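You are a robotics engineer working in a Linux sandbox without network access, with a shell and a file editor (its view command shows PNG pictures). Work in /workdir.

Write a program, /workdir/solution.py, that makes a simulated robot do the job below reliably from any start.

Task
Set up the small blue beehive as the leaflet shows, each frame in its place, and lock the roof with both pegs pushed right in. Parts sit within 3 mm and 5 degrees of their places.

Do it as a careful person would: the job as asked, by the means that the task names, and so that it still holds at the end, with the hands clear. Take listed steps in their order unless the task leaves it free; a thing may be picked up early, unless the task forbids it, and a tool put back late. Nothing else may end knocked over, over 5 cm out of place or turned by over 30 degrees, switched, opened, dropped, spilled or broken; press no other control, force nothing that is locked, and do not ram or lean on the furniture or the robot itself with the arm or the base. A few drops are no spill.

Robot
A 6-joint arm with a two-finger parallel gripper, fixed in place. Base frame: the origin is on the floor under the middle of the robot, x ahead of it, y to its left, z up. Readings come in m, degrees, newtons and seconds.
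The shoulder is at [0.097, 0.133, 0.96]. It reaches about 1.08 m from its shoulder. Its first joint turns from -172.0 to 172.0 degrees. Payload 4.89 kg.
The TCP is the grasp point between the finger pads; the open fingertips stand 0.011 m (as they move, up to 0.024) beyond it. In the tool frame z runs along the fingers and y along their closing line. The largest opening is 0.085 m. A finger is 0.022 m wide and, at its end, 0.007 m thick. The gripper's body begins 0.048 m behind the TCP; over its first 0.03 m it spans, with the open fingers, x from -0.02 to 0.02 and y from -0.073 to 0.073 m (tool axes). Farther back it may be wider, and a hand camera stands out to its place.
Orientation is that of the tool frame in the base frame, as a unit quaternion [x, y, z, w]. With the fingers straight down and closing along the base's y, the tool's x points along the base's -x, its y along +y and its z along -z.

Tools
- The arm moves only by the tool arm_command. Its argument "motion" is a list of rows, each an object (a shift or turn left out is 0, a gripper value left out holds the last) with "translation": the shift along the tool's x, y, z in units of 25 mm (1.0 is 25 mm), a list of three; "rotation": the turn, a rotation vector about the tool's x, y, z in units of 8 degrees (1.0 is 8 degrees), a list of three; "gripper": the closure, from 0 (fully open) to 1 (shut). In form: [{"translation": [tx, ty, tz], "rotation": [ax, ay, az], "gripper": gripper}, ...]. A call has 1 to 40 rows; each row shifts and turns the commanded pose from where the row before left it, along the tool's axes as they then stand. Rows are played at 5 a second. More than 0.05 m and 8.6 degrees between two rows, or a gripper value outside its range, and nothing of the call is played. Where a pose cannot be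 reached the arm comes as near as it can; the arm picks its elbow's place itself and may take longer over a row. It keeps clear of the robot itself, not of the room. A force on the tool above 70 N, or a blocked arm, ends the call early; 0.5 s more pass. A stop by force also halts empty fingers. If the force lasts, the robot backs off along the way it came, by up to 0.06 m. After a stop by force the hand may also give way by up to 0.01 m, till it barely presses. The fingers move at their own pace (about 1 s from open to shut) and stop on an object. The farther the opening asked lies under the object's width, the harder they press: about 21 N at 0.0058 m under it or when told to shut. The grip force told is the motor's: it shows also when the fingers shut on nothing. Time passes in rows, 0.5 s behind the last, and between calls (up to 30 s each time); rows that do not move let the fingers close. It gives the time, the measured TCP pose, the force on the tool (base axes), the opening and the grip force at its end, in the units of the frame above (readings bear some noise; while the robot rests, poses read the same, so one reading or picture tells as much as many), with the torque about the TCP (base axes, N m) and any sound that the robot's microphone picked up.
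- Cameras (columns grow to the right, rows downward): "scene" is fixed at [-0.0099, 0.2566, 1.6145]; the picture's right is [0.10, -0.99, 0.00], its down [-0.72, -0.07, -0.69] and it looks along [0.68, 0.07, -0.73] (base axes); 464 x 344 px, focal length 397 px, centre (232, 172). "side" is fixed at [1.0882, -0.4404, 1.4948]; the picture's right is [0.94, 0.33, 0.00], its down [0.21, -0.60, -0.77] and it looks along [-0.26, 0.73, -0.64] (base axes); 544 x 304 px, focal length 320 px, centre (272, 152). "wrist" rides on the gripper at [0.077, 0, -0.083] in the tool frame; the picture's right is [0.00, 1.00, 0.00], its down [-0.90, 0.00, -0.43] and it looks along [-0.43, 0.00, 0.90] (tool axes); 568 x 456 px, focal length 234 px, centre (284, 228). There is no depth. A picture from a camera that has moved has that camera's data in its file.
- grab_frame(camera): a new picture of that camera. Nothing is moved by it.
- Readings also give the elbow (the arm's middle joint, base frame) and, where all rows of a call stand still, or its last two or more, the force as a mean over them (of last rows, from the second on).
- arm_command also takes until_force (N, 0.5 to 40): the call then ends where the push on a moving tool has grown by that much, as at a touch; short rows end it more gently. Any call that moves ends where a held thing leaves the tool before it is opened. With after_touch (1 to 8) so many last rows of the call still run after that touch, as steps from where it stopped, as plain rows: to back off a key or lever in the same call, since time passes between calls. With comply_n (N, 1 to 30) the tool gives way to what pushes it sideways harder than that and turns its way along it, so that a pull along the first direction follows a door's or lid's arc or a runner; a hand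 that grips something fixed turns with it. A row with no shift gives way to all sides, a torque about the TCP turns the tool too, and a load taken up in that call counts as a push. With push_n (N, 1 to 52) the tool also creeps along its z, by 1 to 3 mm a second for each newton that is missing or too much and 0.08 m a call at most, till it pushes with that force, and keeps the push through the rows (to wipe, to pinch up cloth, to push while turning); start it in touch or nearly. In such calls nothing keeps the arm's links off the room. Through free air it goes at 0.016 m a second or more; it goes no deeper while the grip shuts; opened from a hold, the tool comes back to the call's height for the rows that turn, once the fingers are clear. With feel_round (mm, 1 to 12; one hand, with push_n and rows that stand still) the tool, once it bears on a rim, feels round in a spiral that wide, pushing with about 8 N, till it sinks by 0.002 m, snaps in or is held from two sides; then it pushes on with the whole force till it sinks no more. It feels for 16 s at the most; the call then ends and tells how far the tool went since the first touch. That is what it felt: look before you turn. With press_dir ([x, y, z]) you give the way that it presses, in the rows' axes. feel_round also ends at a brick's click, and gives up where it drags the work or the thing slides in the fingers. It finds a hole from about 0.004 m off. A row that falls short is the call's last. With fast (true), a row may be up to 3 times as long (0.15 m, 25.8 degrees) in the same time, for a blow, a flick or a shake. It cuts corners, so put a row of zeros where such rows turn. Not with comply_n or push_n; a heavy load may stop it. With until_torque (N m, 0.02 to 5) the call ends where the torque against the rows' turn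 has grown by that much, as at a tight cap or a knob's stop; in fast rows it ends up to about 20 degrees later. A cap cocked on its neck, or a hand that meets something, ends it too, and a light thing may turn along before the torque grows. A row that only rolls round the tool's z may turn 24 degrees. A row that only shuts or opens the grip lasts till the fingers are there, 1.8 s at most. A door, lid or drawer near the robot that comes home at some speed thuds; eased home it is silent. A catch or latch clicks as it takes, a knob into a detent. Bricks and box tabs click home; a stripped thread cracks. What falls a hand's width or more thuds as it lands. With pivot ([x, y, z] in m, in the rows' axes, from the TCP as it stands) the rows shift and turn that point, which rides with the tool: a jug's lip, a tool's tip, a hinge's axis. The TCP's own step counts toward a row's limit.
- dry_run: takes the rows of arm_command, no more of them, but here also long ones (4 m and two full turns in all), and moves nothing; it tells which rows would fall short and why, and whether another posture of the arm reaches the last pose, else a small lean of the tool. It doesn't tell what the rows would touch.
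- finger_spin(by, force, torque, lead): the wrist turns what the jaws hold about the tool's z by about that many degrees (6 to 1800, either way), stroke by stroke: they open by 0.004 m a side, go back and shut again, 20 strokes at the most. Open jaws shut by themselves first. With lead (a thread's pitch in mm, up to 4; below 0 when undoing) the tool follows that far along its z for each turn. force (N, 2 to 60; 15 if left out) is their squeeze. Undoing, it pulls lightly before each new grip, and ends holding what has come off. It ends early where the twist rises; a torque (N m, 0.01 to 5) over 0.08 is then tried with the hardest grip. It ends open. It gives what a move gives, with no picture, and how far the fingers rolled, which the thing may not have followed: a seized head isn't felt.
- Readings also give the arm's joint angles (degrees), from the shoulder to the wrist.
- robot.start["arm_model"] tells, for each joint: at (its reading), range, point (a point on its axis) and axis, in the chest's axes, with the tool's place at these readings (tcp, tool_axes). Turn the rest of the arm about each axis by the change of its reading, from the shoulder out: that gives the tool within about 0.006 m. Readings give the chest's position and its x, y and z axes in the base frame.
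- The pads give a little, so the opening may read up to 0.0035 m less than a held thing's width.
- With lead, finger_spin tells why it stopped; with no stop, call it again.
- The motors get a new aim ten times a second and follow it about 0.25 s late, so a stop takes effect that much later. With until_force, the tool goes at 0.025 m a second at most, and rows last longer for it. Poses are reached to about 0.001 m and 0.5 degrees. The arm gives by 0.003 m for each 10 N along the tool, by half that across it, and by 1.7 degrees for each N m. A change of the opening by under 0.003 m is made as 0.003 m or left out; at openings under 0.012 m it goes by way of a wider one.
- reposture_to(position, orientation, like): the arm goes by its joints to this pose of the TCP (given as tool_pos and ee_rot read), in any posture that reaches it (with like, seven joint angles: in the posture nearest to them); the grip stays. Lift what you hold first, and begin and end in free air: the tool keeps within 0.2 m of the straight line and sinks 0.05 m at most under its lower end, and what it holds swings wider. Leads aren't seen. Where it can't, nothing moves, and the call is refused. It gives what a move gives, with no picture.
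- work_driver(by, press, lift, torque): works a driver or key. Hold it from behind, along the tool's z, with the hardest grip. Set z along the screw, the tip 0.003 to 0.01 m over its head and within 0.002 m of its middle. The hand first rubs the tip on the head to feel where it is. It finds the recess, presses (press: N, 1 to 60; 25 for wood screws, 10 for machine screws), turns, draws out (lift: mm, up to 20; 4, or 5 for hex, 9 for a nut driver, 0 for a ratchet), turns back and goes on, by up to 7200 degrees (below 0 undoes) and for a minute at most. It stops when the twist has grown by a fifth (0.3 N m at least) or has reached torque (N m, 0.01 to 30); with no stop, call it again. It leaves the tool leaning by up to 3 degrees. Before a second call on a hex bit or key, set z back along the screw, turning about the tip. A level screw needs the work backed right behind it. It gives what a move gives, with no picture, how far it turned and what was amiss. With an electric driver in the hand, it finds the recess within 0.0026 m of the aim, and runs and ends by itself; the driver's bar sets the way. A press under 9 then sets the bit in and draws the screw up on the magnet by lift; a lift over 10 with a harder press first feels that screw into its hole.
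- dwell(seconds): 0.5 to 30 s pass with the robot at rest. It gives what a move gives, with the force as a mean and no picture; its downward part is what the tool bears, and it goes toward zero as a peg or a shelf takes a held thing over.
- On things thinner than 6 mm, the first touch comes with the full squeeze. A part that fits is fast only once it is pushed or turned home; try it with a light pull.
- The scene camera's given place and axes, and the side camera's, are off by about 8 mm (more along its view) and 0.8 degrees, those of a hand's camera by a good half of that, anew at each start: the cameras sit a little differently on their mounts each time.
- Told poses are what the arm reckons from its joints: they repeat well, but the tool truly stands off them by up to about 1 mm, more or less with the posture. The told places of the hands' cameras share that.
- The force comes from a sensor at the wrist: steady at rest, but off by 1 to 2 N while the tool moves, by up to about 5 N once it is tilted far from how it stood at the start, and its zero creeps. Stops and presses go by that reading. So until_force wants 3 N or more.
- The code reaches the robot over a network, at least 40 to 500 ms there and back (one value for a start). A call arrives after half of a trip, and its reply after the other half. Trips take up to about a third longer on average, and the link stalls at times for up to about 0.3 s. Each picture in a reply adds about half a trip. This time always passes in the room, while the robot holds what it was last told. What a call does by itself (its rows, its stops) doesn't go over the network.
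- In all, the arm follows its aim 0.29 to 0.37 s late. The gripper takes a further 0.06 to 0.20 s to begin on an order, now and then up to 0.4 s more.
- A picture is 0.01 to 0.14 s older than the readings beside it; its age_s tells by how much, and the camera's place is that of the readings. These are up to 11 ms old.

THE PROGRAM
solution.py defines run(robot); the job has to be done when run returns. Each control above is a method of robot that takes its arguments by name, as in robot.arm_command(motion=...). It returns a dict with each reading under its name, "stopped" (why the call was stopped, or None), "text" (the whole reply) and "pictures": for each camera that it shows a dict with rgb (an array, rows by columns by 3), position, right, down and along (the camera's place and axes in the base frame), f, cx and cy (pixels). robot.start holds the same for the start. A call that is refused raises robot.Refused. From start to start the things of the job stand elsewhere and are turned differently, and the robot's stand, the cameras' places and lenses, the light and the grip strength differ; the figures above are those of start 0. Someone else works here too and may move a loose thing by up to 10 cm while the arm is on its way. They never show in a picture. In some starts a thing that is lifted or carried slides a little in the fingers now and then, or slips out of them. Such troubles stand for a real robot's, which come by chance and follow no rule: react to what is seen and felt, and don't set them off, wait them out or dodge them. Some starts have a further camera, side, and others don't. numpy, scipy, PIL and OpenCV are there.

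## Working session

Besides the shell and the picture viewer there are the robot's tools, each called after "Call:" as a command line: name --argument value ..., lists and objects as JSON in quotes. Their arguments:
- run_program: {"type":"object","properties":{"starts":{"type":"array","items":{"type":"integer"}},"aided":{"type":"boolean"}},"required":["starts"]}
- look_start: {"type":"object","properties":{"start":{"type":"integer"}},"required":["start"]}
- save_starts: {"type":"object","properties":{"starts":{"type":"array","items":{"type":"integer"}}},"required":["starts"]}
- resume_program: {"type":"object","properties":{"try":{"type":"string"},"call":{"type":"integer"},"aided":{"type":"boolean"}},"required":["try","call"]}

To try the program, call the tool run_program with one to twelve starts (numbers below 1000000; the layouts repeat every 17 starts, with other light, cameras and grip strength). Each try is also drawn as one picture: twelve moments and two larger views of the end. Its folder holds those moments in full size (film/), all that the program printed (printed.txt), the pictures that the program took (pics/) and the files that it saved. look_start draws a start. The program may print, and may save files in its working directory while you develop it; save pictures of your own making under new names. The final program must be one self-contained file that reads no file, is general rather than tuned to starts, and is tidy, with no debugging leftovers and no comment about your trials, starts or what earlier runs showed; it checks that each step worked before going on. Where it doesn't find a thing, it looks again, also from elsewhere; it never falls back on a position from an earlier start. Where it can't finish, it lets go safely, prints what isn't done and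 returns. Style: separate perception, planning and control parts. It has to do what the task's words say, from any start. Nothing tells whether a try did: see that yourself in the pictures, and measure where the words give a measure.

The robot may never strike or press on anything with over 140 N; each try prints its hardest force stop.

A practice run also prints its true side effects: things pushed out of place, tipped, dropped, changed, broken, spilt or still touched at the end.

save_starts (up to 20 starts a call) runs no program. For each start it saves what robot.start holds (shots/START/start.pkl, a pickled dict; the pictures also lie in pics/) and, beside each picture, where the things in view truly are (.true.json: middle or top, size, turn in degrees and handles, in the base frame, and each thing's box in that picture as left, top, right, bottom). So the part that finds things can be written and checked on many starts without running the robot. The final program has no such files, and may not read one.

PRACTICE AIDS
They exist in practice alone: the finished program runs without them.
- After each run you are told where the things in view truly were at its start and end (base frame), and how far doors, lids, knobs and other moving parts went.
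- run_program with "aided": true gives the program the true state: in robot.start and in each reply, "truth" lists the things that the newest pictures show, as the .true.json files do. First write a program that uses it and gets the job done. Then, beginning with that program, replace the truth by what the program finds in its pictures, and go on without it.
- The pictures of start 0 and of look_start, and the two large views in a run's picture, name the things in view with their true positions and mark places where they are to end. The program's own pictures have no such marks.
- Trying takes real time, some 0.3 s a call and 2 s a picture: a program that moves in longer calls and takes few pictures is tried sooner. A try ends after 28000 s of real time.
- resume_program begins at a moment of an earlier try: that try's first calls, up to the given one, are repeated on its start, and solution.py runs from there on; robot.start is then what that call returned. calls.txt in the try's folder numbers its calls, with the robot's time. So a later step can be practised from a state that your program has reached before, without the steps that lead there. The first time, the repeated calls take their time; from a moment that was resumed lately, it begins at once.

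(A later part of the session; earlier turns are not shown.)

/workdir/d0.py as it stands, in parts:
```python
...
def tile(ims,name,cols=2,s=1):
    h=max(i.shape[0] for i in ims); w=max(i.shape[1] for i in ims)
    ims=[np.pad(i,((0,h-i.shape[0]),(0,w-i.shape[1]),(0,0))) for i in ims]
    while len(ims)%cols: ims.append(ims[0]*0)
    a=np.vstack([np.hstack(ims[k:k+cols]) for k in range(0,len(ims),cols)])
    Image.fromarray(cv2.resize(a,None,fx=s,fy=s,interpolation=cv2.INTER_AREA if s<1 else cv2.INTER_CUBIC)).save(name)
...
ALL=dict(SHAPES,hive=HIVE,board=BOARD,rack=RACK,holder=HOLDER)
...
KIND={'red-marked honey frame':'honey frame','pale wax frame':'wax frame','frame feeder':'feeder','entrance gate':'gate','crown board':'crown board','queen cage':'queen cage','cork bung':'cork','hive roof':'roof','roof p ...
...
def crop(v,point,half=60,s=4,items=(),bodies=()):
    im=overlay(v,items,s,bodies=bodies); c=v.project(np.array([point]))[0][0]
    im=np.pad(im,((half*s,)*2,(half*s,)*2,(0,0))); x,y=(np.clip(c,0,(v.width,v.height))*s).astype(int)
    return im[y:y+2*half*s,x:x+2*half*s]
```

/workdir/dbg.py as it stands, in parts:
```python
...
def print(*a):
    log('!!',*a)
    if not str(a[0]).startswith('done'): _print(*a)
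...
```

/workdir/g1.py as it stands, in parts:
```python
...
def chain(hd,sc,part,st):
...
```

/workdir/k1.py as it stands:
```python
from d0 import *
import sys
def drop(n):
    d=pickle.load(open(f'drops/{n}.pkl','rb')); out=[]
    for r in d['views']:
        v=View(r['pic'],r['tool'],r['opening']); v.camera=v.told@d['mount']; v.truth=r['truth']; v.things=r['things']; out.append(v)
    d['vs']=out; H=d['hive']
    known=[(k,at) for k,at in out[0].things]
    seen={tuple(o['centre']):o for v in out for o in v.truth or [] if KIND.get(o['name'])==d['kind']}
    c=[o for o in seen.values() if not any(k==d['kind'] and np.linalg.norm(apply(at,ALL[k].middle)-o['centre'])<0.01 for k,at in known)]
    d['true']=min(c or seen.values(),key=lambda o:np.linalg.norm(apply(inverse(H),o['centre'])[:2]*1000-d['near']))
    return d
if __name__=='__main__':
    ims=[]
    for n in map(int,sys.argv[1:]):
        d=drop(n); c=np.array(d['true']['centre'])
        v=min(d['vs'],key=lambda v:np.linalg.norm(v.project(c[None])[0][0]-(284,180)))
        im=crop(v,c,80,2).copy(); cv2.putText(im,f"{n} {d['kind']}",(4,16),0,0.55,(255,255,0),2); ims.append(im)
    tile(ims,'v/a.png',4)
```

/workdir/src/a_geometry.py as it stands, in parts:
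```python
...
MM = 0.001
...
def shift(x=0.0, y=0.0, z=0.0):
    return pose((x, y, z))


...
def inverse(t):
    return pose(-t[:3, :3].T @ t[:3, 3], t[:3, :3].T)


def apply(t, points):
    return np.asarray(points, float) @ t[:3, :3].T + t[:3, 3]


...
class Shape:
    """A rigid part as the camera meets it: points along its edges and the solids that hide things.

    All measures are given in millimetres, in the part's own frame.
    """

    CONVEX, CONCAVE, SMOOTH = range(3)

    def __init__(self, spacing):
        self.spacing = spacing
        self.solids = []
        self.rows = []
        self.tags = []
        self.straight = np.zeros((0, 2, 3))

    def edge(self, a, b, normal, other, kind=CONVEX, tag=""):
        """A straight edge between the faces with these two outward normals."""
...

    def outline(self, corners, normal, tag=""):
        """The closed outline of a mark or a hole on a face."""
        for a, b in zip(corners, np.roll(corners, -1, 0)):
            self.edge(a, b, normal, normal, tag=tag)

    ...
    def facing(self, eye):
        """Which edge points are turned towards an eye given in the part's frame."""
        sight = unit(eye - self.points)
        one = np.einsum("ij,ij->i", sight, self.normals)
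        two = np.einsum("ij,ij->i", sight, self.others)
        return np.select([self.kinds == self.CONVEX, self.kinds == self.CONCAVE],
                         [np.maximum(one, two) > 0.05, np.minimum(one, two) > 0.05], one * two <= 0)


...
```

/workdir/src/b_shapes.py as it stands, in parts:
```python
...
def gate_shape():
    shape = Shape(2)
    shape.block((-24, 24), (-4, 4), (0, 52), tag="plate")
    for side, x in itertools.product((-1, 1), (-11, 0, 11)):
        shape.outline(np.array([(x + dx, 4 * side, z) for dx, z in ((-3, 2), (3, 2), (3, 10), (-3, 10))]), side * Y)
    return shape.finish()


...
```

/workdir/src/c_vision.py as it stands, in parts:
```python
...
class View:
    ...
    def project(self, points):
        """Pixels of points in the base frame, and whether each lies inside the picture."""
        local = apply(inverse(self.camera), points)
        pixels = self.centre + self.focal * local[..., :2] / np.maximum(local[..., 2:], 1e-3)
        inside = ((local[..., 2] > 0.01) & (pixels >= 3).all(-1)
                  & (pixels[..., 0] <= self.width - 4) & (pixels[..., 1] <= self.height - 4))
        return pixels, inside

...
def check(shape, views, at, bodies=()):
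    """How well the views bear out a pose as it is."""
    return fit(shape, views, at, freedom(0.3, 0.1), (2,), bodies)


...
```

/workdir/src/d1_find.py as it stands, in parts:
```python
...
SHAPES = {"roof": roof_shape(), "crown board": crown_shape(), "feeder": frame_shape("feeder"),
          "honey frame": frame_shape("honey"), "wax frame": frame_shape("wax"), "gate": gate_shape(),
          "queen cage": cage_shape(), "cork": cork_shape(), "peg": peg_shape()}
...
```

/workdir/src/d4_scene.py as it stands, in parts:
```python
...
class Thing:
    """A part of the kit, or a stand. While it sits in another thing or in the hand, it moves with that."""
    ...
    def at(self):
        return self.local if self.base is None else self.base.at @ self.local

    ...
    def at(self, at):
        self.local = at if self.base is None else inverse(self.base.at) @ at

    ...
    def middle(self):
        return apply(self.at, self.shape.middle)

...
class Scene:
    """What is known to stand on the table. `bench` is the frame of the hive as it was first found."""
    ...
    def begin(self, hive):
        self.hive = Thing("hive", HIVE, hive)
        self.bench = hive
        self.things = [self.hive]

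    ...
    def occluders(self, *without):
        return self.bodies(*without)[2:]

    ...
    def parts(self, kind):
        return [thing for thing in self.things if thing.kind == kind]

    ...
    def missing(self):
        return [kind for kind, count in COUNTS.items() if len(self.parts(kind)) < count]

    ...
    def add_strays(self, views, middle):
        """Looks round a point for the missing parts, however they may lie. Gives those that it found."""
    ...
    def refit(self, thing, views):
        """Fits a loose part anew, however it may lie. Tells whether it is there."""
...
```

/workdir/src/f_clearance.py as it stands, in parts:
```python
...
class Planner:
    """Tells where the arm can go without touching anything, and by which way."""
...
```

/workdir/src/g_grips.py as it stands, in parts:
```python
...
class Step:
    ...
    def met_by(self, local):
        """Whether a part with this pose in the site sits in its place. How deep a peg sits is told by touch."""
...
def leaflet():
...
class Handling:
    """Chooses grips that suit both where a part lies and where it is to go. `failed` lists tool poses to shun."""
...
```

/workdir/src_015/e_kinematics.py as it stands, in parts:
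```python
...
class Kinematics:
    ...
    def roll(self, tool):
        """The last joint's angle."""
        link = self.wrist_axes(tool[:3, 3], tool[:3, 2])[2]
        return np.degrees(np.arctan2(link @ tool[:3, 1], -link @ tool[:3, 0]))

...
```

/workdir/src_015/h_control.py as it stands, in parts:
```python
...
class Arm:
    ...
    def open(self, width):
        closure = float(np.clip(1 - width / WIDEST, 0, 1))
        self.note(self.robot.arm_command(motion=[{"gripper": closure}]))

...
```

```bash
cd /workdir; cat > k6.py <<'E'
from k1 import *
from g1 import START,chain
from multiprocessing import Pool
def scene_of(d):
    sc=Scene(); sc.begin(d['hive']); sc.things=[Thing(k,ALL[k],at) for k,at in d['vs'][0].things]; sc.hive=sc.things[0]; return sc
def job(n):
    d=drop(n); sc=scene_of(d); t=time.time(); vs=d['vs']; kind=d['kind']; c=np.array(d['true']['centre'])
    near=apply(d['hive'],(*(np.array(d['near'])*MM),0.05))
    miss=sc.missing(); found=sc.add_strays(vs,near); txt=f'{n} {kind} t {time.time()-t:.0f} '
    mine=[f for f in found if f.kind==kind]
    for f in found:
        o=min((o for v in vs for o in v.truth if KIND.get(o['name'])==f.kind),key=lambda o:np.linalg.norm(f.middle-o['centre']),default=None)
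        txt+=f'[{f.kind[:5]} '+('FALSE' if o is None else f"err {np.linalg.norm(f.middle-o['centre'])*1000:.0f} tilt {np.degrees(np.arccos(f.at[2,2])):.0f}/{o['tilt']}")+f' {sc.refit(f,vs)}] '
    if not mine: return txt+'NOT FOUND'
    part=mine[0]; t=time.time(); k=int(d['run'].split('start')[1])%17
    hd=Handling(Planner(START[k]),sc); st=[s for s in leaflet() if s.kind==kind]
    st=st[0]
    if not sc.parts(st.site): sc.things.append(Thing(st.site,SHAPES[st.site],sc.hive.at@(shift(z=0.111) if st.site!='roof' else ROOF_PLACE)))
    if st.met_by(inverse(sc.parts(st.site)[0].at)@part.at): return txt+'IN PLACE'
    return txt+chain(hd,sc,part,st)+f' {time.time()-t:.0f}s'
if __name__=='__main__':
    with Pool(2) as p: print('\n'.join(p.map(job,list(map(int,sys.argv[1:])),1)))
E
OMP_NUM_THREADS=1 timeout 570 python k6.py $(seq 0 46)
```

```text
0 gate t 1 [gate err 1 tilt 179/0 True]  8.0 >-86,z0.0 w48 2.0 >-60,z1.0 w48 0.2 15s
1 honey frame t 3 [honey err 2 tilt 3/0 True] IN PLACE
2 wax frame t 6 [honey err 3 tilt 4/0 True] [wax f err 1 tilt 88/88 True]  NONE 2s
3 feeder t 7 [feede err 2 tilt 85/85 True] [honey err 1 tilt 3/0 True] [wax f err 49 tilt 0/88 True]  3.2 >180,z-0.2 w12 1.8 >180,z1.0 w22 3.0 19s
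4 gate t 1 [gate err 2 tilt 1/0 True]  0.1 0s
5 honey frame t 4 [honey err 2 tilt 81/81 True]  2.9 >180,z1.0 w18 3.0 6s
6 feeder t 5 [feede err 2 tilt 37/37 True] [honey err 2 tilt 81/81 True]  3.2 0s
7 crown board t 6 [crown err 1 tilt 0/0 True] [feede err 2 tilt 142/37 True] [gate err 2 tilt 0/0 True]  0.0 0s
8 roof t 8 [crown err 1 tilt 0/0 True] [honey err 35 tilt 96/0 True] [gate err 1 tilt 0/0 True] NOT FOUND
9 gate t 1 [gate err 1 tilt 34/53 True]  0.2 0s
10 honey frame t 3 [honey err 1 tilt 1/0 True]  NONE 8s
11 wax frame t 6 [honey err 1 tilt 1/0 True] [wax f err 1 tilt 0/0 True]  2.2 0s
12 feeder t 8 [feede err 1 tilt 1/0 True] [wax f err 3 tilt 3/0 True]  3.0 0s
13 crown board t 9 [crown err 1 tilt 0/0 True] [feede err 1 tilt 1/0 True] [wax f err 4 tilt 5/0 True] [gate err 247 tilt 0/52 True]  0.0 0s
14 roof t 10 [roof err 1 tilt 0/0 True]  0.0 0s
15 gate t 2 [gate err 1 tilt 103/105 True]  0.7 >-18,z0.0 w48 2.1 >0,z1.0 w48 0.2 18s
16 honey frame t 3 [honey err 1 tilt 1/0 True]  3.0 0s
17 wax frame t 6 [honey err 2 tilt 8/9 True] [wax f err 1 tilt 0/0 True]  0.0 0s
18 feeder t 7 [feede err 1 tilt 0/0 True] [wax f err 2 tilt 3/0 True]  3.0 0s
19 cork t 6 NOT FOUND
20 queen cage t 9 [feede err 2 tilt 72/72 True] [queen err 0 tilt 84/86 True]  3.9 0s
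21 roof t 9 [roof err 1 tilt 0/0 True] [cork err 0 tilt 0/0 True]  0.1 0s
22 gate t 2 [gate err 1 tilt 95/97 True]  2.1 >0,z1.0 w48 0.1 5s
23 honey frame t 4 [honey err 1 tilt 1/0 True] [gate err 1 tilt 96/97 True] IN PLACE
24 wax frame t 6 [honey err 1 tilt 1/0 True] [wax f err 1 tilt 34/34 True]  NONE 7s
25 feeder t 9 [feede err 1 tilt 15/15 True] [honey err 1 tilt 1/0 True] [wax f err 1 tilt 34/34 True]  3.0 0s
26 cork t 8 [gate err 1 tilt 98/97 True] [cork err 2 tilt 180/180 True]  0.8 >-72,z0.0 w28 1.2 >-60,z1.0 w28 0.0 30s
27 queen cage t 9 [queen err 1 tilt 86/86 True] [cork err 2 tilt 177/180 True]  0.4 >0,z0.1 w30 3.8 8s
28 roof t 11 [roof err 1 tilt 6/6 True] [queen err 1 tilt 87/90 True] [cork err 2 tilt 180/180 True]  1.3 0s
29 gate t 1 [gate err 2 tilt 42/42 True]  0.3 0s
30 honey frame t 3 [honey err 1 tilt 1/0 True]  NONE 8s
31 wax frame t 6 [honey err 0 tilt 0/0 True] [wax f err 1 tilt 2/0 True]  NONE 8s
32 cork t 7 [gate err 0 tilt 42/42 True] [cork err 1 tilt 0/0 True]  0.0 0s
33 queen cage t 8 [queen err 1 tilt 86/86 True] [cork err 293 tilt 94/0 True]  7.7 0s
34 roof t 8 [roof err 0 tilt 0/0 True] [cork err 0 tilt 0/0 True]  0.1 0s
35 gate t 1 [gate err 1 tilt 178/0 True]  NONE 7s
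36 honey frame t 3 [honey err 1 tilt 1/0 True] IN PLACE
37 wax frame t 6 [honey err 1 tilt 2/0 True] [wax f err 2 tilt 15/18 True]  2.4 >60,z1.0 w22 0.6 10s
38 feeder t 8 [feede err 1 tilt 0/0 True] [honey err 1 tilt 1/0 True]  3.0 0s
39 crown board t 9 [crown err 1 tilt 0/0 True] [feede err 1 tilt 126/126 True] [wax f err 2 tilt 19/19 True]  1.0 0s
40 roof t 9 [roof err 1 tilt 1/0 True] [crown err 393 tilt 173/0 True]  0.4 0s
41 gate t 1 [gate err 1 tilt 180/180 True]  1.9 >34,z0.0 w48 2.0 >60,z1.0 w48 0.2 13s
42 honey frame t 3 [honey err 2 tilt 9/9 True]  NONE 9s
43 wax frame t 5 [wax f err 2 tilt 2/2 True]  0.0 0s
44 feeder t 8 [feede err 1 tilt 45/45 True] [wax f err 2 tilt 60/60 True] [gate err 1 tilt 179/180 True]  3.3 0s
45 crown board t 7 [crown err 2 tilt 9/9 True] [gate err 1 tilt 0/180 True]  0.0 0s
46 roof t 8 [crown err 1 tilt 7/7 True] [wax f err 221 tilt 0/65 False] [gate err 1 tilt 92/90 True] NOT FOUND
```

```bash
cd /workdir; cat > k7.py <<'E'
from k6 import *
def job(n):
    d=drop(n); sc=scene_of(d); vs=d['vs']; kind=d['kind']
    near=apply(d['hive'],(*(np.array(d['near'])*MM),0.05))
    found=sc.add_strays(vs,near); txt=f'{n}: '; ims=[]
    for f in found:
        o=min((o for v in vs for o in v.truth if KIND.get(o['name'])==f.kind),key=lambda o:np.linalg.norm(f.middle-o['centre']),default=None)
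        c=check(f.shape,vs,f.at,sc.occluders(f)); bad=o is None or np.linalg.norm(f.middle-o['centre'])>0.006 or abs(np.degrees(np.arccos(f.at[2,2]))-o['tilt'])>10
        txt+=f'[{"BAD " if bad else ""}{f.kind[:5]} {c.support:.2f}/{c.count}] '
        if bad:
            v=min(vs,key=lambda v:np.linalg.norm(v.project(f.middle[None])[0][0]-(284,180))); im=crop(v,f.middle,80,2,[(f.shape,f.at)],sc.occluders(f)).copy(); cv2.putText(im,f"{n} {f.kind}",(4,16),0,0.55,(255,255,0),2); ims.append(im)
    return txt,ims
if __name__=='__main__':
    with Pool(2) as p: r=p.map(job,list(map(int,sys.argv[1:])),1)
    print('\n'.join(t for t,_ in r)); ims=sum((i for _,i in r),[])
    if ims: tile(ims,'v/a.png',4)
E
python - <<'E'
def sub(p,a,b):
    s=open(p).read(); assert a in s,(p,a); open(p,'w').write(s.replace(a,b,1))
p='/workdir/src/a_geometry.py'
sub(p,"CONVEX, CONCAVE, SMOOTH = range(3)","CONVEX, CONCAVE, SMOOTH, FINE = range(4)")
sub(p,'''    def outline(self, corners, normal, tag=""):
        """The closed outline of a mark or a hole on a face."""
        for a, b in zip(corners, np.roll(corners, -1, 0)):
            self.edge(a, b, normal, normal, tag=tag)''','''    def outline(self, corners, normal, tag="", kind=CONVEX):
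        """The closed outline of a mark or a hole on a face. A fine one shows only from well in front of the face."""
        for a, b in zip(corners, np.roll(corners, -1, 0)):
            self.edge(a, b, normal, normal, kind, tag)''')
sub(p,'''[self.kinds == self.CONVEX, self.kinds == self.CONCAVE],
                         [np.maximum(one, two) > 0.05, np.minimum(one, two) > 0.05], one * two <= 0)''','''[self.kinds == self.CONVEX, self.kinds == self.CONCAVE, self.kinds == self.FINE],
                         [np.maximum(one, two) > 0.05, np.minimum(one, two) > 0.05, one > 0.45], one * two <= 0)''')
sub('/workdir/src/b_shapes.py','''        shape.outline(np.array([(x + dx, 4 * side, z) for dx, z in ((-3, 2), (3, 2), (3, 10), (-3, 10))]), side * Y)''','''        corners = np.array([(x + dx, 4 * side, z) for dx, z in ((-3, 2), (3, 2), (3, 10), (-3, 10))])
        shape.outline(corners, side * Y, "hole", Shape.FINE)''')
E
OMP_NUM_THREADS=1 timeout 570 python k7.py 0 3 7 8 9 13 19 21 26 27 28 32 33 34 35 40 41 44 45 46
```

```text
0: [gate 0.93/349] 
3: [feede 0.92/604] [honey 0.81/739] [BAD wax f 0.66/263] 
7: [crown 0.88/1285] [BAD feede 0.82/319] [gate 0.89/394] 
8: [crown 0.78/1083] [BAD honey 0.64/492] [gate 0.84/542] 
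9: [BAD gate 0.85/426] 
13: [crown 0.93/1467] [feede 0.82/519] [wax f 0.81/471] [BAD gate 0.50/92] 
19: 
21: [roof 0.94/1054] [cork 0.86/287] 
26: [gate 0.93/638] [cork 0.84/361] 
27: [queen 0.85/598] [cork 0.88/364] 
28: [roof 0.92/1166] [queen 0.83/364] [cork 0.77/350] 
32: [gate 0.96/334] [cork 0.69/247] 
33: [queen 0.81/556] [BAD cork 0.73/374] 
34: [roof 0.93/968] [cork 0.83/221] 
35: [gate 0.93/342] 
40: [roof 0.89/1014] [BAD crown 0.65/223] [BAD gate 0.60/350] 
41: [BAD gate 0.94/496] 
44: [feede 0.97/687] [wax f 0.91/527] [BAD gate 0.92/440] 
45: [crown 0.86/1272] [BAD gate 0.94/396] 
46: [crown 0.83/947] [BAD wax f 0.57/118] [gate 0.96/624] 
```

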